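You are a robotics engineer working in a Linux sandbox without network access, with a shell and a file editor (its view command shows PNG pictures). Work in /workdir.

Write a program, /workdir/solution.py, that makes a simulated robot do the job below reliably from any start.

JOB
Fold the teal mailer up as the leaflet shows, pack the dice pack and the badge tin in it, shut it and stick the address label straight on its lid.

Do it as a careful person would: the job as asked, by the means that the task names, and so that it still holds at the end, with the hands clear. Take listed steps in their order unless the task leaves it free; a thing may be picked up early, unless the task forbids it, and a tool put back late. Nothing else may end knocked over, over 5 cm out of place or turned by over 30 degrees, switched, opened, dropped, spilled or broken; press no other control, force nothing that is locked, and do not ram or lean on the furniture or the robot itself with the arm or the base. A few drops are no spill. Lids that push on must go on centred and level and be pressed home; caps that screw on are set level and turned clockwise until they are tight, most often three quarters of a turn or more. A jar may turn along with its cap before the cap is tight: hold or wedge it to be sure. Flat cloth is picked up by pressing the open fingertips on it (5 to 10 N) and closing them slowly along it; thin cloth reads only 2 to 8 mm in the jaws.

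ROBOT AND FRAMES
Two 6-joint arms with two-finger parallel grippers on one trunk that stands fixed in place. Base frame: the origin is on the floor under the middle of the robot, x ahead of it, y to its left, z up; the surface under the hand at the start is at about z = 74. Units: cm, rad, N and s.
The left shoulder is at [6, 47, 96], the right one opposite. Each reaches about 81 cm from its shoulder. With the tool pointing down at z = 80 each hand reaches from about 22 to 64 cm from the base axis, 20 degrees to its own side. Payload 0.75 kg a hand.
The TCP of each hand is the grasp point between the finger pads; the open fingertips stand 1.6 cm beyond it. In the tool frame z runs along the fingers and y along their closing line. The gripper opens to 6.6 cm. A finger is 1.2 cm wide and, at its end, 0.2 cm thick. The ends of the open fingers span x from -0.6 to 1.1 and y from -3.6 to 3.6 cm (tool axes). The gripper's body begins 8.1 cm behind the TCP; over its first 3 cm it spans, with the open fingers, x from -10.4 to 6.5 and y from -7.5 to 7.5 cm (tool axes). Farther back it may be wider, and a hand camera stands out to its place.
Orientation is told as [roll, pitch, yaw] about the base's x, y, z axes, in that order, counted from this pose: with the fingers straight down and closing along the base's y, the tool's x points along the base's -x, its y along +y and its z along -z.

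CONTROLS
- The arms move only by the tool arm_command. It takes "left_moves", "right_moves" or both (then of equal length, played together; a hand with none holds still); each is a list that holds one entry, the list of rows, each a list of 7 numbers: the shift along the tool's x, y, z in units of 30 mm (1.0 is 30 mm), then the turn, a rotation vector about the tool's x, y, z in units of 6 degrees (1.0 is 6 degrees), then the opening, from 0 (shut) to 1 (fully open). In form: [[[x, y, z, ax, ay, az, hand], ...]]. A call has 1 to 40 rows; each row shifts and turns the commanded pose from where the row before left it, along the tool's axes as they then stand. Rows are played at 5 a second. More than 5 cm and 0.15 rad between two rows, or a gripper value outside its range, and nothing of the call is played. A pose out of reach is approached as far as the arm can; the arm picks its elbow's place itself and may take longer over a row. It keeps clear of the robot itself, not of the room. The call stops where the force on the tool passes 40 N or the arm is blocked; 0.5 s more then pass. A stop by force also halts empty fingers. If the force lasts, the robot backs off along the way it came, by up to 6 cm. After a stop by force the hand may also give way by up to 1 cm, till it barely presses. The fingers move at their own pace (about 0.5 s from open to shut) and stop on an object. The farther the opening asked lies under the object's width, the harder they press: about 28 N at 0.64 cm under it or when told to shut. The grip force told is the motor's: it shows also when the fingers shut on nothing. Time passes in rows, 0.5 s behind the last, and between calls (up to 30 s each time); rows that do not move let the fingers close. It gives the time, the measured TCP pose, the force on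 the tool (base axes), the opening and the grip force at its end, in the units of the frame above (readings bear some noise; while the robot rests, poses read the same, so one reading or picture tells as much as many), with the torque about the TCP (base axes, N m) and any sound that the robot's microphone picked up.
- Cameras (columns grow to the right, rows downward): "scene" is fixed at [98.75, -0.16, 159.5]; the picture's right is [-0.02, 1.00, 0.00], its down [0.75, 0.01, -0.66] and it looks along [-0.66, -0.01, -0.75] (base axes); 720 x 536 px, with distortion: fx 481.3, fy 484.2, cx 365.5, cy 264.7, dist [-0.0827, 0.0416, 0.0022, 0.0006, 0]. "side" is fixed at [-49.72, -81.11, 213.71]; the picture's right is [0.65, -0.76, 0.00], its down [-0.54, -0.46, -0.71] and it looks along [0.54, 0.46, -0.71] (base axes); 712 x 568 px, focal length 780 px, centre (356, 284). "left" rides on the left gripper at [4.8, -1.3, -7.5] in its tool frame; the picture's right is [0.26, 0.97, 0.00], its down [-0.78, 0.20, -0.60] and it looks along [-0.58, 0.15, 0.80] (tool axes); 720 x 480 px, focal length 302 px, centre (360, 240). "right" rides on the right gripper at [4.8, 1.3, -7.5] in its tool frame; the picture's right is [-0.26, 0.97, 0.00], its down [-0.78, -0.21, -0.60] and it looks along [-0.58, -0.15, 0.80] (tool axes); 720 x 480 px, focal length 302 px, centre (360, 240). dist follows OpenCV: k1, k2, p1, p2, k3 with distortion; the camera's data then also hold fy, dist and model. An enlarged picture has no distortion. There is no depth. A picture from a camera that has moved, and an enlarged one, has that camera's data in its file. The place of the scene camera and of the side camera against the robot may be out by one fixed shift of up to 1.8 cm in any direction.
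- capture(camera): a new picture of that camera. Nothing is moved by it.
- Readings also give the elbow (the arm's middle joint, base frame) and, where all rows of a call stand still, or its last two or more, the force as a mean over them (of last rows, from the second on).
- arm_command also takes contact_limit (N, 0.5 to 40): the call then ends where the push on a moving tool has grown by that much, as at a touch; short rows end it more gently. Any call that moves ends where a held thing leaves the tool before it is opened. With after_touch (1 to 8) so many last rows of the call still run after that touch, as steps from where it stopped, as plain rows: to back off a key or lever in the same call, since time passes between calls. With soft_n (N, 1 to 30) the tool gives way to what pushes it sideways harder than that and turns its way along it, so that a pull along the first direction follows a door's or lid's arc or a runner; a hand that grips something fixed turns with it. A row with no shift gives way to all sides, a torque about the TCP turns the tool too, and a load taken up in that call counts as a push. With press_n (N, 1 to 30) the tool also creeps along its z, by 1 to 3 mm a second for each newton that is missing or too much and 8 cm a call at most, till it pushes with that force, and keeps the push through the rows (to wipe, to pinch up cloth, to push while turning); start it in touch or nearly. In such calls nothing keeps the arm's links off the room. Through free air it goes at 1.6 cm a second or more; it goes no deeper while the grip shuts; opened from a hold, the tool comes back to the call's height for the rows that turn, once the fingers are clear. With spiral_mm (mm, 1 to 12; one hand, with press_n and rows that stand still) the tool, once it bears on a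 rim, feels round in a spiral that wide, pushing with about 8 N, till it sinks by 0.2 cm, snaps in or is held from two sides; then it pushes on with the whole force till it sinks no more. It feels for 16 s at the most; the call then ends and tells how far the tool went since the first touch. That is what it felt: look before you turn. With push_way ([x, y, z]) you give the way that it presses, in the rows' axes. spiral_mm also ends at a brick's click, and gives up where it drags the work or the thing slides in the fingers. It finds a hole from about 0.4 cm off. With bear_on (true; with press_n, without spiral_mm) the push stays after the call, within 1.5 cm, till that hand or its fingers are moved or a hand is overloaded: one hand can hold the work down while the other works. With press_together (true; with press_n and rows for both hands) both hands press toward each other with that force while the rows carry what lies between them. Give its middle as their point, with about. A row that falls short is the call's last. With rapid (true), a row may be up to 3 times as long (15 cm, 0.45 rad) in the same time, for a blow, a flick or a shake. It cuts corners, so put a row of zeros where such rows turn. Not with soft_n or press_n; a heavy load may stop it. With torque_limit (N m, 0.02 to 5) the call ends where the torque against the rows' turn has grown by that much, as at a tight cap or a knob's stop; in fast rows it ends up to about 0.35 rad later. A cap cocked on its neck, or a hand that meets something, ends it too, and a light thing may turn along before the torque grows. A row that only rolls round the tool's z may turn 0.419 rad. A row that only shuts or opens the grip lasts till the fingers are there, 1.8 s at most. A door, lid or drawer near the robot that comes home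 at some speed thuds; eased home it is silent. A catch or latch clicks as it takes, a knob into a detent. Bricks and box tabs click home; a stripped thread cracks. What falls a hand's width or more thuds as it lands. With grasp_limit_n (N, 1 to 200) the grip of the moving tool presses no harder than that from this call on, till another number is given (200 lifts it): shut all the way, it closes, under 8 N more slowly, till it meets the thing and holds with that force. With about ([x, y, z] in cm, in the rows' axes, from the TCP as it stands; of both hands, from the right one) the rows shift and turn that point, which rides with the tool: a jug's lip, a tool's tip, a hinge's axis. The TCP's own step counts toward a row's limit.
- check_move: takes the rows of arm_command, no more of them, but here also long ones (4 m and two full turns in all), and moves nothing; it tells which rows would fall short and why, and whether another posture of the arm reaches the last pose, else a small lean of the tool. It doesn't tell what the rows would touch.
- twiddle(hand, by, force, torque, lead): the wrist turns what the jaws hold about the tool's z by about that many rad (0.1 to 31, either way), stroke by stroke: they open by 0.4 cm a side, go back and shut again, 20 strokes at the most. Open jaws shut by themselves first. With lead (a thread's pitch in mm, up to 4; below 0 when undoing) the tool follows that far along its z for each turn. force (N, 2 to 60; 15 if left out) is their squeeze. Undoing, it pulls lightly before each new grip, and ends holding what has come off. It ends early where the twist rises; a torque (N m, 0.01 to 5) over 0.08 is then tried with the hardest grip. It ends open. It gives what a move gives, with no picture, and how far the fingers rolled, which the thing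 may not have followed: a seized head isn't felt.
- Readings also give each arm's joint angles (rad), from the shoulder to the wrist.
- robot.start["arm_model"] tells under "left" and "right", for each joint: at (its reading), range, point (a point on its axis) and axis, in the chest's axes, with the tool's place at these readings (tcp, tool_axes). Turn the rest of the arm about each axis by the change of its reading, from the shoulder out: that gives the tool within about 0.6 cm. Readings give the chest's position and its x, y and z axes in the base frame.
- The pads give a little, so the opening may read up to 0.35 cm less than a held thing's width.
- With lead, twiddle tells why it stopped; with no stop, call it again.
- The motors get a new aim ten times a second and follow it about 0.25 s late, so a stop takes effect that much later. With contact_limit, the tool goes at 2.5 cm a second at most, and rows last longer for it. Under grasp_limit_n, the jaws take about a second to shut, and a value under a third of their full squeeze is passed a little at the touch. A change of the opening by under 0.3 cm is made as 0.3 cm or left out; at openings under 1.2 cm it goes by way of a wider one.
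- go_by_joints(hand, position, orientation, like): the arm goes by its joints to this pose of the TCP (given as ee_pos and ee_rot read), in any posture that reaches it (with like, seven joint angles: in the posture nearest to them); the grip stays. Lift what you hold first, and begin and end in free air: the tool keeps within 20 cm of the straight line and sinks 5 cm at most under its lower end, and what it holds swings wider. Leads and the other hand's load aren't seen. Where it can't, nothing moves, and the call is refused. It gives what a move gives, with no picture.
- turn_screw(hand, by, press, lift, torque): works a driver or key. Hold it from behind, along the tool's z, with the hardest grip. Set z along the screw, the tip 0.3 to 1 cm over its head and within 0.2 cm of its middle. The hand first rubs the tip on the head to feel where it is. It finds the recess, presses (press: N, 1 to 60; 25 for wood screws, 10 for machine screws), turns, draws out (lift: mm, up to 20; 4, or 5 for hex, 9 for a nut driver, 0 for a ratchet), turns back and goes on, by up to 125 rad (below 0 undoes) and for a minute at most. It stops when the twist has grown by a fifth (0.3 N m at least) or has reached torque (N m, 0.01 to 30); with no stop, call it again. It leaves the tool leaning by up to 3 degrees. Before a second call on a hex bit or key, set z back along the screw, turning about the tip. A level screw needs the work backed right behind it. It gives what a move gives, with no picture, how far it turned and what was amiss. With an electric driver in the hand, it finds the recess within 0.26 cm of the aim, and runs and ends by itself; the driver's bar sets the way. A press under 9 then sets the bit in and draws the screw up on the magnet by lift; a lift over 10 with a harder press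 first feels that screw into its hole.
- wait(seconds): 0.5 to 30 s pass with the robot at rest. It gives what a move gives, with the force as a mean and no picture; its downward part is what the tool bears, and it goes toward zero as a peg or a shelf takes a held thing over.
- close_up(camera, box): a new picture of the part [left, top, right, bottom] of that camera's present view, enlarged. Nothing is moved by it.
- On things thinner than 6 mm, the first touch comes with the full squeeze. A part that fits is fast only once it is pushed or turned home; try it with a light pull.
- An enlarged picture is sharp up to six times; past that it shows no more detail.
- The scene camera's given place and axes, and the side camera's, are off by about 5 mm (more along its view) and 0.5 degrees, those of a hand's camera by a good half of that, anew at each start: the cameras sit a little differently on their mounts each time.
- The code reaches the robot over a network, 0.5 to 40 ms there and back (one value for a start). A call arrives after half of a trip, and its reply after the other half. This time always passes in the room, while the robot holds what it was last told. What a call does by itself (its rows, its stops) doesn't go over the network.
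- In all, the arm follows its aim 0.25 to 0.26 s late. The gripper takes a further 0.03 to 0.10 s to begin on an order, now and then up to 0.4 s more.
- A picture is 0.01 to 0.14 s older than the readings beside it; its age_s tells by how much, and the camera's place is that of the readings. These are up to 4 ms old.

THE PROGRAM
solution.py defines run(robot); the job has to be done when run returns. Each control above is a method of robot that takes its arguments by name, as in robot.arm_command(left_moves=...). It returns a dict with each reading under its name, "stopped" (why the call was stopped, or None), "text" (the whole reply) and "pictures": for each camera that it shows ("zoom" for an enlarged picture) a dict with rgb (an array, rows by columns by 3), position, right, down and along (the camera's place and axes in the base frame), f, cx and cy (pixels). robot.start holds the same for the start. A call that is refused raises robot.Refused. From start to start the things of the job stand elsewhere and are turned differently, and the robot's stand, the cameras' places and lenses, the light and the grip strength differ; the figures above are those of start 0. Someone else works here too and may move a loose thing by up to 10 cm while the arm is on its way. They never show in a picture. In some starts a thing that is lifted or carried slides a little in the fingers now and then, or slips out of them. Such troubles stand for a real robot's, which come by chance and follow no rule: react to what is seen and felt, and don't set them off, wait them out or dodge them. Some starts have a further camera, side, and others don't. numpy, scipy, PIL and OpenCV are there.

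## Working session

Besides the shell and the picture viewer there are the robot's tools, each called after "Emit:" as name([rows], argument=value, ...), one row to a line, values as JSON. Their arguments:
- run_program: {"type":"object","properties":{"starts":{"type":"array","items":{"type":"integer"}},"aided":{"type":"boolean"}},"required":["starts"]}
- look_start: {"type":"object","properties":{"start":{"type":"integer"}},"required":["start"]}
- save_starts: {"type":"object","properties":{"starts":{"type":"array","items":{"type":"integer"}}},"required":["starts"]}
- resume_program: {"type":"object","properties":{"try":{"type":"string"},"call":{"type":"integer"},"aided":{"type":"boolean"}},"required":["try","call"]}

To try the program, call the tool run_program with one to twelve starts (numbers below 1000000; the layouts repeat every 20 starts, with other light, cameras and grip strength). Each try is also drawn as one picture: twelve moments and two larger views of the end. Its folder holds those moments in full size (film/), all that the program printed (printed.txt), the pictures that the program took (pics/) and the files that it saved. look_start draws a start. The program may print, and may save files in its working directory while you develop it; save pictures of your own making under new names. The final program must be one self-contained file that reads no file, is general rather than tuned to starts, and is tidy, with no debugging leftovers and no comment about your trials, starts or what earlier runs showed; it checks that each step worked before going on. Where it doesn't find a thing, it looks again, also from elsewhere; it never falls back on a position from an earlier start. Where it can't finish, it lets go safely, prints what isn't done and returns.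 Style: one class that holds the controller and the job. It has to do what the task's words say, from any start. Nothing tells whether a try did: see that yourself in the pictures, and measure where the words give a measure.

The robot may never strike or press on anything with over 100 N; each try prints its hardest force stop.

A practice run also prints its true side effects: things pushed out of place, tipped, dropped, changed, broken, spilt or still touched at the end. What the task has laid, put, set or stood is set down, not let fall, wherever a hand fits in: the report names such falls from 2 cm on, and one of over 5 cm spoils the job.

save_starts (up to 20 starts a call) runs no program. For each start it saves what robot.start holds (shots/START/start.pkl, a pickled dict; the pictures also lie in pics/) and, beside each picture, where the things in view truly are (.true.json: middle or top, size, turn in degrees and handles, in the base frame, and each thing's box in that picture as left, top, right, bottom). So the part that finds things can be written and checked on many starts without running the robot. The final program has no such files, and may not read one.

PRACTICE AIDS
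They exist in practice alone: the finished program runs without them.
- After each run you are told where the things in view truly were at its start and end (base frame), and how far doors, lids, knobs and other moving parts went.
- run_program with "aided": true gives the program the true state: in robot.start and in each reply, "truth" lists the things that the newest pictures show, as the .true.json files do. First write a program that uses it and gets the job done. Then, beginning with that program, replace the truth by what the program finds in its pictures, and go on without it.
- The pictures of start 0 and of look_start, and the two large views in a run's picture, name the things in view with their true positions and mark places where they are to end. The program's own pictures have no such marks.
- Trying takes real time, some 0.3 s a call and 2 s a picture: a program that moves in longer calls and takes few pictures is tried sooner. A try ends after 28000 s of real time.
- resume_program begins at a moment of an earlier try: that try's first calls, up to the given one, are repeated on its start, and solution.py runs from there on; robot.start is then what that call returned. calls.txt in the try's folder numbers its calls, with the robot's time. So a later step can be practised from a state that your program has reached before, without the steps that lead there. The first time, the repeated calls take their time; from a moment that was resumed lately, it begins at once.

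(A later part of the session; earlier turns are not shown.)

```bash
cd /workdir && cat dev/off.py dev/geom.py | cut -c1-220
```

```text
import os; os.chdir('/tmp'); STATE=''
for f in('lib0','kin','lib1','lib2','model','geom','e7'): exec(open(f'/workdir/dev/{f}.py').read())
def reach(h,t,R,box=(31,0,-np.pi/2),near=None):
    B=rz(box[2]); q=ik(h,np.array([box[0],box[1],TABLE])+B@(np.array(t)-R@TIP),B@R,near)
    return None if q is None else np.round(q,2).tolist()+([] if ((q>LO)&(q<HI)).all() else ['LIMIT'])
def sweep(gen,box=(31,0,-np.pi/2),lim=1.):
    best={}; near={}
    for tag,hands,a in gen:
        for k,v in clear(hands,a,box,lim).items():
            if k not in best or v<best[k][0]: best[k]=(v,tag)
        for h,(t,R,g) in hands.items():
            q=reach(h,t,R,box,near[h][-1] if h in near else None)
            if q is None: print('UNREACH',h,tag)
            else: near.setdefault(h,[]).append(np.array(q[:6]))
    print('  ',{'/'.join(k):v for k,v in best.items()})
    for h,Q in near.items(): Q=np.array(Q); print('  ',h,Q.min(0).tolist(),Q.max(0).tolist())
def cloud(a,skip=()):
    out=[]
    for n,(Q,o) in frames(a).items():
        if n in skip: continue
        A=np.array(PANELS[n][3]); G=np.stack(np.meshgrid(np.arange(A[:,0].min(),A[:,0].max()+.3,.5),np.arange(A[:,1].min(),A[:,1].max()+.3,.5),[.15]),-1).reshape(-1,3)
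        out.append(G[poly_dist(G,PANELS[n][3])<.1]@Q.T+o)
    return np.vstack(out)
_HP={}
def hpts(h,t,R,g,far=2.5,sub=3):
    k=(h,round(g,2),far,sub)
    if k not in _HP: P=np.vstack(list(hand_pts(h,g).values())); P=P[P[:,2]<1.6-far][::sub]; _HP[k]=P-TIP
    return _HP[k]@R.T+t
def score(h,poses,trees,box,cap=2.):
    """poses: list of (t,R,g); trees: matching list of KD trees"""
    m=9; jm=9; q5=9; B=rz(box[2])
    for (t,R,g) in poses:
        q=ik(h,np.array([box[0],box[1],TABLE])+B@(np.array(t)-R@TIP),B@R)
        if q is None: return -9,-9,-9,-9
        jm=min(jm,(q-LO).min(),(HI-q).min(),q[2]-.5); q5=min(q5,q[4])
    if jm<.12 or q5<.3: return -5,0,jm,q5
    for (t,R,g),T in zip(poses,trees):
        P=hpts(h,t,R,g); X=P@B.T+[box[0],box[1],TABLE]; w=np.clip((np.linalg.norm(P-t,axis=1)-g*3.3)/7,.3,1)
        d=np.minimum.reduce([T.query(P,distance_upper_bound=4)[0]-.2,P[:,2],feeder(X),np.hypot(np.maximum(X[:,0]-18,0),np.maximum(X[:,2]-83.3,0)),62+.25*(X[:,2]-74)-X[:,0]])
        m=min(m,(d/w).min())
        if m<0: break
    return min(m,cap)+min(q5,.9)+min(jm,.3),m,jm,q5
def best(h,tips,obst,box=(40.5,0,-np.pi/2),g=0,leans=(15,25,35,45,55),azs=range(-180,180,15),rolls=range(-180,180,15),top=6,cap=2.):
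    trees=[cKDTree(o) for o in obst]; trees=trees*len(tips) if len(trees)==1 else trees; out=[]
    for l in leans:
        for az in azs:
            for r in rolls:
                R=tool(l,az,r); out.append((*score(h,[(np.array(t,float),R,g) for t in tips],trees,box,cap),l,az,r))
    out.sort(reverse=True); print(h,[f'({l},{az},{r}) clr{m:.1f} jm{jm:.2f} q5={q5:.2f}' for s,m,jm,q5,l,az,r in out[:top]]); return out[0][4:]
from scipy.spatial import cKDTree
def _box(x,y,z,d=.6):
    g=np.stack(np.meshgrid(*[np.linspace(a,b,max(2,int(abs(b-a)/d)+1)) for a,b in(x,y,z)],indexing='ij'),-1); m=np.ones(g.shape[:3],bool); m[1:-1,1:-1,1:-1]=0; return g[m]
def hand_pts(h,g):
    P={}
    for s in(1,-1):
        F=[]
        for d in np.arange(0,9.7,.4):
            e=min(d,6.7); F.append(_box((-.18-.33*e,.8+.22*e),(g*3.3+.06*e,g*3.3+.25+.3*e),(1.6-d,1.6-d),.5)*[1,s,1])
        F=np.vstack(F); P['tip%+d'%s]=F[F[:,2]>.5]; P['fing%+d'%s]=F[F[:,2]<=.5]
    P['rail']=_box((-1.8,1.8),(-7.5,7.5),(-10.8,-8.1)); P['body']=_box((-3,3),(-3,3),(-23,-10.8),1)
    P['cam']=_box((2,6.5),(1.28*SG[h]-1.5,1.28*SG[h]+1.5),(-10.5,-7.4)); P['big']=np.vstack([_box((-10.4,-6),(-2.3,2.3),(-13,-8.1)),_box((-6,-2),(-2,2),(-14,-11))])
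    return P
def poly_dist(P,poly):
    A=np.array(poly,float); B=np.roll(A,-1,0); E=B-A; Q=P[:,None,:2]-A; t=np.clip((Q*E).sum(2)/(E*E).sum(1),0,1); d=np.linalg.norm(Q-t[...,None]*E,axis=2).min(1)
    y=P[:,1:2]; ins=(((A[:,1]>y)!=(B[:,1]>y))&(P[:,:1]<A[:,0]+(y-A[:,1])*E[:,0]/(E[:,1]+1e-12))).sum(1)%2==1
    return np.hypot(np.where(ins,0,d),P[:,2]-.15)-.15
def feeder(X): return np.hypot(np.maximum(X[:,1]+27,0),np.maximum(X[:,2]-81.6,0))
def clear(hands,a,box=(31,0,-np.pi/2),lim=1.):
    """hands: h->(centre tip,R,g) in box frame; returns list of close pairs"""
    out={}; W={}; F=frames(a); B=rz(box[2])
    for h,(t,R,g) in hands.items():
        W[h]={k:(v-TIP)@R.T+t for k,v in hand_pts(h,g).items()}
        for k,P in W[h].items():
            if not k.startswith('tip'):
                out[h[0],k,'table']=P[:,2].min()
                for n,(Q,o) in F.items(): out[h[0],k,n]=poly_dist((P-o)@Q,PANELS[n][3]).min()
            X=P@B.T+[box[0],box[1],TABLE]
            out[h[0],k,'platform']=np.hypot(np.maximum(X[:,0]-18,0),np.maximum(X[:,2]-83.3,0)).min()
            out[h[0],k,'feeder']=feeder(X).min()
            out[h[0],k,'leaflet']=(62+.25*(X[:,2]-74)-X[:,0]).min()
    if len(W)==2:
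        for k,P in W['left'].items():
            T=cKDTree(P)
            for j,Q in W['right'].items(): out['l',k,'r'+j]=T.query(Q)[0].min()-.3
    return {k:round(float(v),1) for k,v in out.items() if v<lim}
```

```bash
cd /workdir && ls dev && wc -l dev/*.py
```

```text
b.py
dry.py
e1.py
e10.py
e11.py
e12.py
e13.py
e14.py
e15.py
e16.py
e17.py
e18.py
e19.py
e2.py
e20.py
e3.py
e4.py
e5.py
e6.py
e7.py
e8.py
e9.py
geom.py
kin.py
l
lib0.py
lib1.py
lib2.py
m
model.py
off.py
    6 dev/b.py
   35 dev/dry.py
   20 dev/e1.py
   30 dev/e10.py
   22 dev/e11.py
   33 dev/e12.py
   34 dev/e13.py
   18 dev/e14.py
   70 dev/e15.py
   15 dev/e16.py
   73 dev/e17.py
   18 dev/e18.py
   13 dev/e19.py
   33 dev/e2.py
   39 dev/e20.py
   26 dev/e3.py
   14 dev/e4.py
   12 dev/e5.py
   14 dev/e6.py
   37 dev/e7.py
   19 dev/e8.py
   23 dev/e9.py
   36 dev/geom.py
   28 dev/kin.py
   59 dev/lib0.py
  159 dev/lib1.py
   66 dev/lib2.py
   26 dev/model.py
   49 dev/off.py
 1027 total
```

```bash
cd /workdir && cat dev/lib0.py dev/kin.py dev/lib1.py
```

```text
import copy, base64, json, pickle, numpy as np, cv2
from scipy.spatial.transform import Rotation as Rot
R0=np.diag([-1.,1,-1])
def rv(v): return Rot.from_rotvec(v).as_matrix()
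def lg(R): return Rot.from_matrix(R).as_rotvec()
def rpy(a): return Rot.from_euler('xyz',a).as_matrix()@R0
def Rz(d): return rv([0,0,np.radians(d)])
def Ry(d): return rv([0,np.radians(d),0])
def Rx(d): return rv([np.radians(d),0,0])
def unit(v): v=np.array(v,float); return v/np.linalg.norm(v)
def frame(z,x):
    z=unit(z); x=np.array(x,float); x=unit(x-z*(x@z)); return np.stack([x,np.cross(z,x),z],1)
H=('left','right')
LOG=open('log.txt','w')
def log(*a):
    LOG.write(' '.join(str(np.round(x,2).tolist()) if isinstance(x,(np.ndarray,float,list)) else str(x) for x in a)+'\n'); LOG.flush()
class C:
    def __init__(s,robot):
        s.r=robot; s.last=robot.start; s.n=0; s.rec=[]
        s.cmd={h:s.pose(h) for h in H}; s.g={h:min(1,s.last[h+'_width']/6.59) for h in H}
    def pose(s,h): return np.array(s.last[h+'_ee_pos']),rpy(s.last[h+'_ee_rot'])
    def call(s,name,**k):
        r=getattr(s.r,name)(**k); s.n+=1
        if 'left_ee_pos' in r: s.last=r
        rr={a:b for a,b in r.items() if a!='pictures'}
        rr['cams']={c:{a:b for a,b in p.items() if a!='rgb'} for c,p in r['pictures'].items()}
        s.rec.append(dict(state=copy.deepcopy({k:v for k,v in s.__dict__.items() if k not in('r','rec','last','views')}),n=s.n,name=name,args=k,r=rr,cmd=dict(s.cmd),last={a:b for a,b in s.last.items() if a not in('pictures','truth')}))
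        return r
    def save(s): pickle.dump(s.rec,open('rec.pkl','wb'))
    def rows(s,h,poses):
        p,R=s.cmd[h]; out=[]
        for q,Q,g in poses:
            out.append([*map(float,R.T@(q-p)/3),*map(float,np.degrees(lg(R.T@Q))/6),float(g)]); p,R=q,Q
        s.cmd[h]=(p,R); s.g[h]=g
        return out
    def line(s,h,p=None,R=None,g=None,n=None,step=3.,turn=.13):
        p0,R0_=s.cmd[h]; p=p0 if p is None else np.array(p,float); R=R0_ if R is None else R
        g=s.g[h] if g is None else g
        w=lg(R0_.T@R)
        n=n or int(max(1,np.ceil(np.linalg.norm(p-p0)/step),np.ceil(np.linalg.norm(w)/turn)))
        return [(p0+(p-p0)*k/n,R0_@rv(w*k/n),g) for k in range(1,n+1)]
    def play(s,paths,**k):
        n=max(map(len,paths.values()))
        paths={h:v+[v[-1]]*(n-len(v)) for h,v in paths.items()}
        prev={h:s.cmd[h] for h in paths}; fine={h:[] for h in paths}
        for i in range(n):
            m=int(max(np.ceil(max(np.linalg.norm(v[i][0]-prev[h][0])/4.8,np.linalg.norm(lg(prev[h][1].T@v[i][1]))/.14,.5)) for h,v in paths.items()))
            for h,v in paths.items():
                p,R=prev[h]; q,Q,g=v[i]; w=lg(R.T@Q); fine[h]+=[(p+(q-p)*j/m,R@rv(w*j/m),g) for j in range(1,m+1)]; prev[h]=(q,Q)
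        paths=fine; n=len(fine[h])
        for i in range(0,n,40):
            r=s.call('arm_command',**{h+'_moves':[s.rows(h,v[i:i+40])] for h,v in paths.items()},**k)
            if 'out of reach' in r['text'] and not r['stopped']: r['stopped']='reach: '+r['text'][:300]
            if r['stopped']: log('STOP',r['stopped']); break
        return r
    def go(s,h,p=None,R=None,g=None,n=None,step=3.,**k): return s.play({h:s.line(h,p,R,g,n,step)},**k)
    def st(s,h,tag=''):
        p,R=s.pose(h); q,Q=s.cmd[h]
        log(s.n,tag,h,'t',s.last['clock'],'p',p,'p-cmd',p-q,'rot',np.degrees(lg(R@Q.T)),'F',s.last[h+'_ft_force'],'w',s.last[h+'_width'])
L1,L2,L3,OFF=np.hypot(30,6),30.,20.,np.arctan2(6,30)
SG={'left':-1,'right':1}
LO=np.array([-3.054,-1.815,.035,-3.054,-1.833,-3.054]); HI=np.array([3.054,1.222,3.107,3.054,2.199,3.054])
T0=np.array([[0,0,1.],[0,1,0],[-1,0,0]])
def rx(a): c,s=np.cos(a),np.sin(a); return np.array([[1,0,0],[0,c,-s],[0,s,c]])
def ry(a): c,s=np.cos(a),np.sin(a); return np.array([[c,0,s],[0,1,0],[-s,0,c]])
def rz(a): c,s=np.cos(a),np.sin(a); return np.array([[c,-s,0],[s,c,0],[0,0,1]])
def chain(h,q):
    s=SG[h]; S=np.array([6,-47.*s,96])
    A=rz(s*q[0]); B=A@ry(q[1]); E=S+B@[6,0,30]; Cc=B@ry(q[2]-np.pi/2); W=E+Cc@[30,0,0]
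    D=Cc@rx(s*q[3]); F=D@ry(q[4]); G=F@rx(s*q[5]); P=W+G@[20,0,0]
    axes=np.array([[0,0,s],A[:,1],A[:,1],s*Cc[:,0],D[:,1],s*F[:,0]]); pts=np.array([S,S,E,W,W,W])
    return P,G@T0,axes,pts
def fk(h,q): return chain(h,q)[:2]
def jac(h,q):
    P,R,a,p=chain(h,q); return np.vstack([np.cross(a,P-p).T,a.T])
def ik(h,p,R,near=None):
    s=SG[h]; w=np.array(p)-L3*R[:,2]-[6,-47.*s,96]; r=np.hypot(w[0],w[1]); d=np.hypot(r,w[2])
    if d>L1+L2-1e-6: return None
    hd=np.arctan2(w[1],w[0]); bend=np.arccos((d*d-L1*L1-L2*L2)/(2*L1*L2))
    q2=np.arctan2(r,w[2])-np.arctan2(L2*np.sin(bend),L1+L2*np.cos(bend))-OFF; q3=bend+OFF
    M=(rz(hd)@ry(q2+q3-np.pi/2)).T@R@T0.T
    b=np.arccos(np.clip(M[0,0],-1,1)); a=np.arctan2(M[1,0],-M[2,0]); c=np.arctan2(M[0,1],M[0,2])
    wr=lambda x:(x+np.pi)%(2*np.pi)-np.pi
    qs=[np.array([s*hd,q2,q3,s*a,b,s*c]),np.array([s*hd,q2,q3,s*wr(a+np.pi),-b,s*wr(c+np.pi)])]
    if near is None: return qs[0]
    return min(qs,key=lambda q:np.abs(q-near).sum())
def q6(r,h): return np.delete(np.array(r[h+'_joint angles']),2)
from scipy.ndimage import map_coordinates
from scipy.optimize import least_squares
TABLE=74.; TIP=np.array([.31,0,1.6])
def mount(h):
    s=SG[h]; M=np.array([[-.256*s,.9667,0],[-.775,-.205*s,-.597],[-.577,-.153*s,.802]]).T
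    return np.array([4.81,1.28*s,-7.53]),Rot.from_matrix(M).as_matrix()
def grav(h,q):
    P,R,a,p=chain(h,q); pts=[((p[1]+p[2])/2,.8,2),((p[2]+p[3])/2,.9,3),(P-R[:,2]*11-R[:,0]*2.5,.9,6)]
    return np.array([sum(m*9.8*np.cross((c-p[i])/100,[0,0,-1])@a[i] for c,m,n in pts if i<n) for i in range(6)])
SEG=[((1.2,-11.28),(9,-11.28)),((9.3,-11.05),(11.3,-10.9)),((11.3,-10.97),(13.87,-9.52)),((13.9,-9.5),(13.9,-6.1)),((13.4,-5.74),(9.6,-5.74)),
((9.6,-5.51),(15.3,-5.51)),((15.5,-5.08),(21.6,-4.8)),((21.57,-4.8),(21.57,-4)),((21.57,-1.7),(21.57,1.7)),((21.57,4),(21.57,4.8)),((21.6,4.8),(15.5,5.08)),((15.3,5.51),(9.6,5.51)),
((9.6,5.74),(13.4,5.74)),((13.9,6.1),(13.9,9.5)),((13.87,9.52),(11.3,10.97)),((11.3,10.9),(9.3,11.05)),((9.32,11.87),(10.32,12.47)),((10.56,12.65),(11.86,14.05)),((11.94,14.17),(13.16,16.03)),((13.14,16),(13.14,19.3)),((13.2,19.3),(8.4,21)),((7.67,21.9),(7.67,25)),((5.6,27),(0,27)),
((8.42,1.75),(8.42,3.95)),((8.91,3.95),(8.91,1.75)),((8.42,-3.95),(8.42,-1.75)),((8.91,-1.75),(8.91,-3.95))]
def outline():
    P=[];N=[]
    for a,b in SEG:
        a,b=np.array(a),np.array(b); L=np.linalg.norm(b-a); n=np.array([b[1]-a[1],a[0]-b[0]])/L; m=max(2,int(L/.5))
        for t in (np.arange(m)+.5)/m*.9+.05:
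            for s in(1,-1): P.append([*((a+(b-a)*t)*[s,1]),.3]); N.append([*(n*[s,1]),0])
    return np.array(P),np.array(N)
def finger_edges():
    xa,xb,y,z,sa,ya,sb,yb,th=-.176,.803,3.338,1.588,.35,.094,.215,.39,.274; P=[];D=[]
    for s in(1,-1):
        m=np.array([1,s,1]); A=np.array([xa,y,z]);B=np.array([xb,y,z]);B2=B+[0,th,0]
        for a,b,ts in((A,B,np.linspace(.2,.8,8)),(A+3*np.array([-sa,ya,-1]),A,np.linspace(0,.9,10)),(B2,B2+2.5*np.array([sb,yb,-1]),np.linspace(.12,1,10))):
            for t in ts: P.append((a+(b-a)*t)*m); D.append(unit(b-a)*m*s)
    return np.array(P),np.array(D)
def pr(X,c,R): d=(X-c)@R; return d[:,:2]/np.maximum(d[:,2:],.5)*302.1+[359.5,239.5]
def scan(I,u,n,rad,block=None):
    s=np.arange(-rad,rad+.01,.5); S=u[:,None]+n[:,None]*s[None,:,None]
    g=lambda I:map_coordinates(I,[S[...,1],S[...,0]],order=1,mode='nearest')
    v=g(I); d=v[:,:-4]-v[:,4:]; sm=s[2:-2]
    if block is not None: d=d*(g(block)[:,2:-2]<.1)
    k=(d*(1-.3*np.abs(sm)/rad)).argmax(1); w=np.clip(d,0,None)*(np.abs(sm[None]-sm[k][:,None])<=2)
    e=u+n*((w*sm).sum(1)/(w.sum(1)+1e-6))[:,None]
    return e,d.max(1)*((e>3)&(e<np.array(I.shape[::-1])-4)).all(1)
def normals(u,u2):
    t=u2-u; n=np.stack([-t[:,1],t[:,0]],1); return n/(np.linalg.norm(n,axis=1)[:,None]+1e-9)
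class D(C):
    def __init__(s,robot):
        C.__init__(s,robot)
        s.cal={h:np.zeros(15) for h in H}; s.views=[]
        for h in H: s.cal[h][[0,3,4]]=np.radians([1,-3.5,1])
        s.q={h:q6(s.last,h) for h in H}; s.dir={h:np.zeros(6) for h in H}; s.bias={h:np.zeros(6) for h in H}
        s.box=np.zeros(3)
    def fing(s,t,R,g,side): return np.array(t,float)-R[:,1]*side*(g*3.3+.1)
    def keep(s): s.save()
    def joints(s,h):
        q=q6(s.last,h); r=ik(h,*s.pose(h),q)
        return r if r is not None and np.abs(r-q).max()<.004 else q
    def true(s,h,q=None,cal=None):
        cal=s.cal[h] if cal is None else cal; p,R=fk(h,(s.joints(h) if q is None else q)+cal[:6]); return p+cal[6:9],R
    def lens(s,h,cal): c,M=mount(h); return c+cal[9:12],rv(cal[12:15])@M
    def eye(s,h,q,cal): p,R=s.true(h,q,cal); c,M=s.lens(h,cal); return p+R@c,R@M
    def B(s,box=None): box=s.box if box is None else box; return np.array([box[0],box[1],TABLE]),rz(box[2])
    def tip(s,h):
        p,R=s.true(h); o,B=s.B(); return B.T@(p+R@TIP-o),B.T@R
    def aim(s,h):
        p,R=s.true(h,s.q[h]); o,B=s.B(); return B.T@(p+R@TIP-o),B.T@R
    def look(s,h):
        im=s.call('capture',camera=h)['pictures'][h]['rgb'].astype(np.float32)
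        t=(im[...,1]+im[...,2])/2-im[...,0]; br=im.max(2)
        dark=cv2.dilate(cv2.morphologyEx(((br<110)&(t<15)).astype(np.uint8),cv2.MORPH_OPEN,np.ones((9,9))),np.ones((7,7))).astype(np.float32)
        v=dict(h=h,q=s.joints(h),t=np.clip(t,10,60),br=br,dark=dark,w=s.last[h+'_width']); s.views.append(v); return v
    def edges(s,v,c,R,rad):
        P,N=outline(); o,B=s.B(); X=P@B.T+o; u=pr(X,c,R); n=normals(u,pr(X+np.cross([0,0,1],N@B.T)*.05,c,R))
        n*=np.sign(((pr(X+N@B.T*.05,c,R)-u)*n).sum(1))[:,None]
        e,w=scan(v['t'],u,n,rad,v['dark']); ok=(w>15)&((X-c)@R[:,2]>3); return P[ok],e[ok],n[ok]
    def calibrate(s,views):
        o,B=s.B(); FP,FD=finger_edges(); obs=[]
        for v in views:
            c,R=s.eye(v['h'],v['q'],s.cal[v['h']])
            for rad in(45,45,30,20,12,8,5,3):
                P,e,n=s.edges(v,c,R,rad); X=P@B.T+o
                x=least_squares(lambda x:np.r_[((pr(X,c+x[:3],rv(x[3:])@R)-e)*n).sum(1),x[:3]*.3,x[3:]*3],np.zeros(6),loss='cauchy',f_scale=max(.5,rad/5)).x
                c,R=c+x[:3],rv(x[3:])@R
            obs.append(s.edges(v,c,R,3))
        sig=np.r_[np.radians([1.5,.7,.7,3,1.2,2]),.5,.5,.5,.25,.25,.25,.006,.006,.006]; mean=np.zeros(15); mean[[0,3,4]]=np.radians([1,-3.5,1])
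        for rad in(16,8,3):
            fo=[]
            for v in views:
                c,M=s.lens(v['h'],s.cal[v['h']]); u=pr(FP,c,M); n=normals(u,pr(FP+FD*.01,c,M)); e,w=scan(v['br'],u,n,rad); fo.append((e,n*(w>20)[:,None]))
            def res(x):
                cal={'left':x[:15],'right':x[15:30]}; o,B=s.B(x[30:]); r=[]
                for v,(P,e,n),(fe,fn) in zip(views,obs,fo):
                    k=cal[v['h']]; r.append(((pr(P@B.T+o,*s.eye(v['h'],v['q'],k))-e)*n).sum(1)); r.append(((pr(FP,*s.lens(v['h'],k))-fe)*fn).sum(1))
                r=np.concatenate(r); f=max(1,rad/3); r=np.sign(r)*f*np.sqrt(np.log1p((r/f)**2))
                return np.r_[r*.3,(x[:15]-mean)/sig,(x[15:30]-mean)/sig]
            sol=least_squares(res,np.r_[s.cal['left'],s.cal['right'],s.box],x_scale=np.r_[sig,sig,1,1,.02],max_nfev=25); x=sol.x
            s.cal={'left':x[:15],'right':x[15:30]}; s.box=x[30:]
        log('cal med px',float(np.median(abs(sol.fun))/.3),'n',[len(o[0]) for o in obs],'box',s.box[:2],np.degrees(s.box[2]))
        for h in H: k=s.cal[h]; log(h,np.degrees(k[:6]),k[6:12],np.degrees(k[12:]))
    def solve(s,h,t,R,near):
        o,B=s.B(); R=B@R; q=ik(h,o+B@t-R@TIP-s.cal[h][6:9],R)
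        if q is None: raise ValueError(f'out of reach {h} {t}')
        q=q-s.cal[h][:6]
        if ((q<LO+.02)|(q>HI-.02)).any(): raise ValueError(f'joint limit {h} {t} {np.round(q,2)}')
        return q
    def drive(s,h,qs,gs):
        out=[]
        for q,g in zip(qs,gs):
            s.dir[h]=np.clip(s.dir[h]+(q-s.q[h])/.002,-1,1); s.q[h]=q; G=grav(h,q)
            sag=G*[0,.0028,.0016,.013,0,0]; dead=np.abs(G)*[0,.00145,.0017,0,0,0]+[.0023,.0025,.001,.0033,.0033,.002]
            out.append((*fk(h,q-sag+dead*s.dir[h]-s.bias[h]),g))
        return out
    def trace(s,h,keys,step=2.5):
        t0,R0_=s.aim(h); g0=s.g[h]; q=s.q[h]; qs=[];gs=[]
        for key in keys:
            t=t0 if key[0] is None else np.array(key[0],float); R=R0_ if len(key)<2 or key[1] is None else key[1]; g=g0 if len(key)<3 or key[2] is None else key[2]
            w=lg(R0_.T@R); n=int(max(1,np.ceil(np.linalg.norm(t-t0)/step),np.ceil(np.linalg.norm(w)/.1),key[3] if len(key)>3 else 1))
            for k in range(1,n+1): q=s.solve(h,t0+(t-t0)*k/n,R0_@rv(w*k/n),q); qs.append(q); gs.append(g0+(g-g0)*k/n)
            t0,R0_,g0=t,R,g
        return qs,gs
    def mv(s,step=2.5,opt={},**keys):
        return s.play({h:s.drive(h,*s.trace(h,k,step)) for h,k in keys.items()},**opt)
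    def swing(s,**goal):
        P={}
        for h,(t,R,g) in goal.items():
            q0=s.q[h]; q=s.solve(h,np.array(t,float),R,q0); n=int(max(1,np.ceil(np.abs(q-q0).max()/.05)))
            P[h]=s.drive(h,[q0+(q-q0)*k/n for k in range(1,n+1)],[g]*n)
        return s.play(P)
    def settle(s,*hs,n=2):
        for i in range(n):
            e={h:s.joints(h)-s.q[h] for h in hs}
            if all(np.linalg.norm(s.tip(h)[0]-s.aim(h)[0])<.08 for h in hs): return
            for h in hs: s.bias[h]=s.bias[h]+np.clip(e[h],-.02,.02)
            s.play({h:s.drive(h,[s.q[h]]*2,[s.g[h]]*2) for h in hs})
    def jump(s,h,p,R):
        s.call('go_by_joints',hand=h,position=list(map(float,p)),orientation=list(map(float,Rot.from_matrix(R@R0).as_euler('xyz'))))
        s.cmd[h]=(np.array(p,float),R); s.q[h]=s.joints(h)
    def force(s,h):
        q=s.joints(h); qc=ik(h,*s.cmd[h],q)
        if qc is None: return np.zeros(3)
        G=grav(h,q); e=q-qc-G*[0,.0028,.0016,.013,0,0]; dead=np.abs(G)*[0,.00145,.0017,0,0,0]+[.0023,.0025,.001,.0033,.0033,.002]
        kp=np.array([43,265,227,10,37,10.]); w=1/(kp*(dead+.002)); J=jac(h,q)[:3]/100
        return s.B()[1].T@np.linalg.lstsq(J.T*w[:,None],kp*(e+dead*s.dir[h])*w,rcond=None)[0]
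    def sb(s,h,tag=''):
        t,R=s.tip(h); a,A=s.aim(h); log(s.n,tag,h[0],'tip',t,'err',t-a,'F',np.round(s.force(h),1),'w',s.last[h+'_width'])
    def tr(s,tag='',cams=('scene',)):
        T={}
        for cam in cams:
            for t in s.call('capture',camera=cam).get('truth',[]): T[t['name']]=t
        m=T.get('teal mailer',{})
        log(s.n,'TRUTH',tag,'t',s.last['clock'],m.get('centre'),m.get('yaw'),m.get('tilt'),{k[12:]:t['now'] for k,t in T.items() if abs(t.get('now',0))>.5})
        return T
def tool(lean,az,roll=0):
    """z leans by lean deg from straight down toward azimuth az (box frame); roll 0: tool x = -Y"""
    a=np.radians(az); return rv(np.radians(lean)*np.array([np.sin(a),-np.cos(a),0]))@Rz(roll+90)@R0
def begin(robot):
    if STATE:
        c=D(robot); c.__dict__.update(pickle.loads(base64.b64decode(STATE))); return c
    c=D(robot); T={t['name']:t for t in robot.start['truth']}; m=T['teal mailer']; c.box=np.array([*m['centre'][:2],np.radians(m['yaw'])])
    for h in H: c.jump(h,[33,-24.*SG[h],98],R0)
    V=[]
    for t,lean,az,roll in [((13,4,17),15,150,0),((12,-2,9),10,180,60),((13,8,10),10,120,-60),((15,4,13),35,100,10),((12,8,13),30,230,90)]:
        c.swing(**{h:((t[0]*SG[h],*t[1:]),tool(lean,az if h=='right' else 180-az,roll*SG[h]),1.) for h in H})
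        for h in H: c.sb(h); V.append(c.look(h))
    c.calibrate(V); c.call('wait',seconds=.5); log('CALIBRATED',c.n)
    return c
```

```bash
cd /workdir && cat dev/lib2.py dev/model.py dev/b.py
```

```text
KP=np.array([43,265,227,10,37,10.])
def K(t=None,R=None,g=None,n=1,F=None,side=None): return dict(t=t,R=R,g=g,n=n,F=F,side=side)
def spot(g,side): return TIP+[0,side*(g*3.3+.1),0]
class E(D):
    def setup(s):
        if not hasattr(s,'F'): s.F={h:np.zeros(3) for h in H}; s.side={h:0 for h in H}
    def drive(s,h,qs,gs,Fs=None,ats=None):
        out=[]
        for i,(q,g) in enumerate(zip(qs,gs)):
            s.dir[h]=np.clip(s.dir[h]+(q-s.q[h])/.002,-1,1); s.q[h]=q; G=grav(h,q); tau=np.zeros(6)
            if Fs is not None:
                P,R,a,p=chain(h,q+s.cal[h][:6]); tau=np.cross(a,(P+R@ats[i]-p)/100)@(s.B()[1]@Fs[i])
            sag=G*[0,.0028,.0016,.013,0,0]; dead=np.abs(G)*[0,.00145,.0017,0,0,0]+[.0023,.0025,.001,.0033,.0033,.002]
            out.append((*fk(h,q-sag+dead*s.dir[h]+tau/KP),g))
        return out
    def pt(s,h): t,R=s.tip(h); return t+R@(spot(s.last[h+'_width']/6.6,s.side[h])-TIP)
    def want(s,h): t,R=s.aim(h); return t+R@(spot(s.g[h],s.side[h])-TIP)
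    def trace(s,h,keys,step=2.5):
        c0,R0_=s.aim(h); g0=s.g[h]; q=s.q[h]; F0=s.F[h]; qs=[];gs=[];Fs=[];ats=[]
        for k in keys:
            if k['side'] is not None: s.side[h]=k['side']
            sd=s.side[h]; t0=c0+R0_@(spot(g0,sd)-TIP)
            t=t0 if k['t'] is None else np.array(k['t'],float); R=R0_ if k['R'] is None else k['R']; g=g0 if k['g'] is None else k['g']; F=F0 if k['F'] is None else np.array(k['F'],float)*np.ones(3)
            w=lg(R0_.T@R); n=int(max(1,np.ceil(np.linalg.norm(t-t0)/step),np.ceil(np.linalg.norm(w)/.1),np.ceil(np.linalg.norm((F-F0)*[1,1,.4])/2.5),k['n']))
            for j in range(1,n+1):
                u=j/n; Ru=R0_@rv(w*u); gu=g0+(g-g0)*u; c0=t0+(t-t0)*u-Ru@(spot(gu,sd)-TIP)
                q=s.solve(h,c0,Ru,q); qs.append(q); gs.append(gu); Fs.append(F0+(F-F0)*u); ats.append(spot(gu,sd))
            R0_,g0,F0=R,g,F
        s.F[h]=F0
        return qs,gs,Fs,ats
    def sw(s,**goal):
        g2={}
        for h,k in goal.items():
            if k['side'] is not None: s.side[h]=k['side']
            g=s.g[h] if k['g'] is None else k['g']; g2[h]=(np.array(k['t'],float)-k['R']@(spot(g,s.side[h])-TIP),k['R'],g); s.F[h]=np.zeros(3)
        return s.swing(**g2)
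    def sb(s,h,tag=''):
        t=s.pt(h); log(s.n,tag,h[0],'tip',t,'err',t-s.want(h),'w',s.last[h+'_width'])
    def changes(s,T):
        old=s.__dict__.setdefault('seen',{}); new={''.join(w[0] for w in k[12:].split()):t['now'] for k,t in T.items() if 'now' in t}
        out=' '.join(f'{k}={v}' for k,v in sorted(new.items()) if abs(v-old.get(k,0))>.7); old.update({k:v for k,v in new.items() if abs(v-old.get(k,0))>.7}); return out
    def tr(s,tag='',cams=('scene',),sync=False):
        T={}
        for cam in cams:
            for t in s.call('capture',camera=cam).get('truth',[]): T[t['name']]=t
        m=T.get('teal mailer',{})
        log(s.n,'T',tag,m.get('centre'),m.get('yaw'),m.get('tilt'),s.changes(T))
        if m:
            b=np.array([*m['centre'][:2],np.radians(m['yaw'])])
            if not hasattr(s,'gauge'): s.gauge=s.box-b; log('gauge',s.gauge)
            if sync: s.box=b+s.gauge
        return T
def start(robot):
    c=begin(robot); c.__class__=E; c.setup(); return c
def low(R): return -np.sign(R[2,1])
def qe(c,h): return np.round((c.joints(h)-c.q[h])*1000)
class Stop(Exception): pass
def _play(s,paths,**k):
    r=C.play(s,paths,**k)
    for l in r['text'].split('\n'):
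        if 'sound' in l or 'click' in l or 'heard' in l: log('SOUND',l)
    if r['stopped']:
        for h in paths: s.cmd[h]=s.pose(h); s.q[h]=s.joints(h); s.F[h]=np.zeros(3)
        raise Stop(r['stopped'])
    return r
E.play=_play
def mirror(half): return half+[(-x,y) for x,y in half[::-1]]
def make_panels():
    P={'base':(None,0,0,mirror([(9.33,-5.4),(9.33,5.4)])),
       'front':('base',(0,-5.4),(-1,0,0),mirror([(1.0,-11.28),(9,-11.28),(9,-5.4)])+[(-.9,-10.8),(-.5,-10.4),(.5,-10.4),(.9,-10.8)]),
       'back':('base',(0,5.4),(1,0,0),mirror([(9,5.4),(9,11.29)])),
       'lid':('back',(0,11.29),(1,0,0),mirror([(8.22,11.29),(8.22,21.73)])),
       'tuck':('lid',(0,21.73),(1,0,0),mirror([(7.67,21.73),(7.67,25),(7.4,26),(6.67,26.73),(5.67,27)]))}
    for s,n in((-1,'L'),(1,'R')):
        f=lambda pts:[(s*x,y) for x,y in pts][::s]
        ear=[(9,5.74),(13.45,5.74),(13.9,6.1),(13.9,9.5),(11.3,10.95),(9,11.05)]
        P['fear'+n]=('front',(9*s,0),(0,-s,0),f([(x,-y) for x,y in ear[::-1]]))
        P['bear'+n]=('back',(9*s,0),(0,-s,0),f(ear))
        P['outer'+n]=('base',(9.33*s,0),(0,-s,0),f([(9.33,-5.51),(15.23,-5.51),(15.23,5.51),(9.33,5.51)]))
        P['top'+n]=('outer'+n,(15.23*s,0),(0,-s,0),f([(15.23,-5.08),(15.92,-5.08),(15.92,5.08),(15.23,5.08)]))
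        side=[(21.57,1.9),(21.92,2),(21.92,3.75),(21.57,3.85),(21.57,4.8),(15.92,5.06)]
        P['inner'+n]=('top'+n,(15.92*s,0),(0,-s,0),f([(x,-y) for x,y in side[::-1]]+side))
        P['wing'+n]=('lid',(8.22*s,0),(0,-s,0),f([(8.22,11.4),(9.32,11.87),(10.44,12.56),(11.9,14.11),(13.14,16.02),(13.14,19.3),(8.22,21.06)]))
    return P
PANELS=make_panels()
def frames(a):
    F={}
    for n,(par,pt,ax,poly) in PANELS.items():
        if par is None: F[n]=(np.eye(3),np.zeros(3)); continue
        R,t=F[par]; Q=rv(np.array(ax)*np.radians(a.get(n,0))); p=np.array([*pt,.15]); F[n]=(R@Q,t+R@(p-Q@p))
    return F
def place(a,n,x,y,z=.15): R,t=frames(a)[n]; return t+R@[x,y,z]
import sys,pickle,base64,glob
e=sys.argv[1]; st=''
if len(sys.argv)>2:
    rec=pickle.load(open(glob.glob(f'/workdir/runs/{sys.argv[2]}*')[0]+'/rec.pkl','rb')); r=[x for x in rec if x['n']==int(sys.argv[3])][0]
    st=base64.b64encode(pickle.dumps(r['state'])).decode()
open('/workdir/solution.py','w').write(''.join(open(f'/workdir/dev/{f}.py').read() for f in('lib0','kin','lib1',*e.split(',')))+f'\nSTATE={st!r}\nSTAGES={sys.argv[4].split(",") if len(sys.argv)>4 else []}\n')
```

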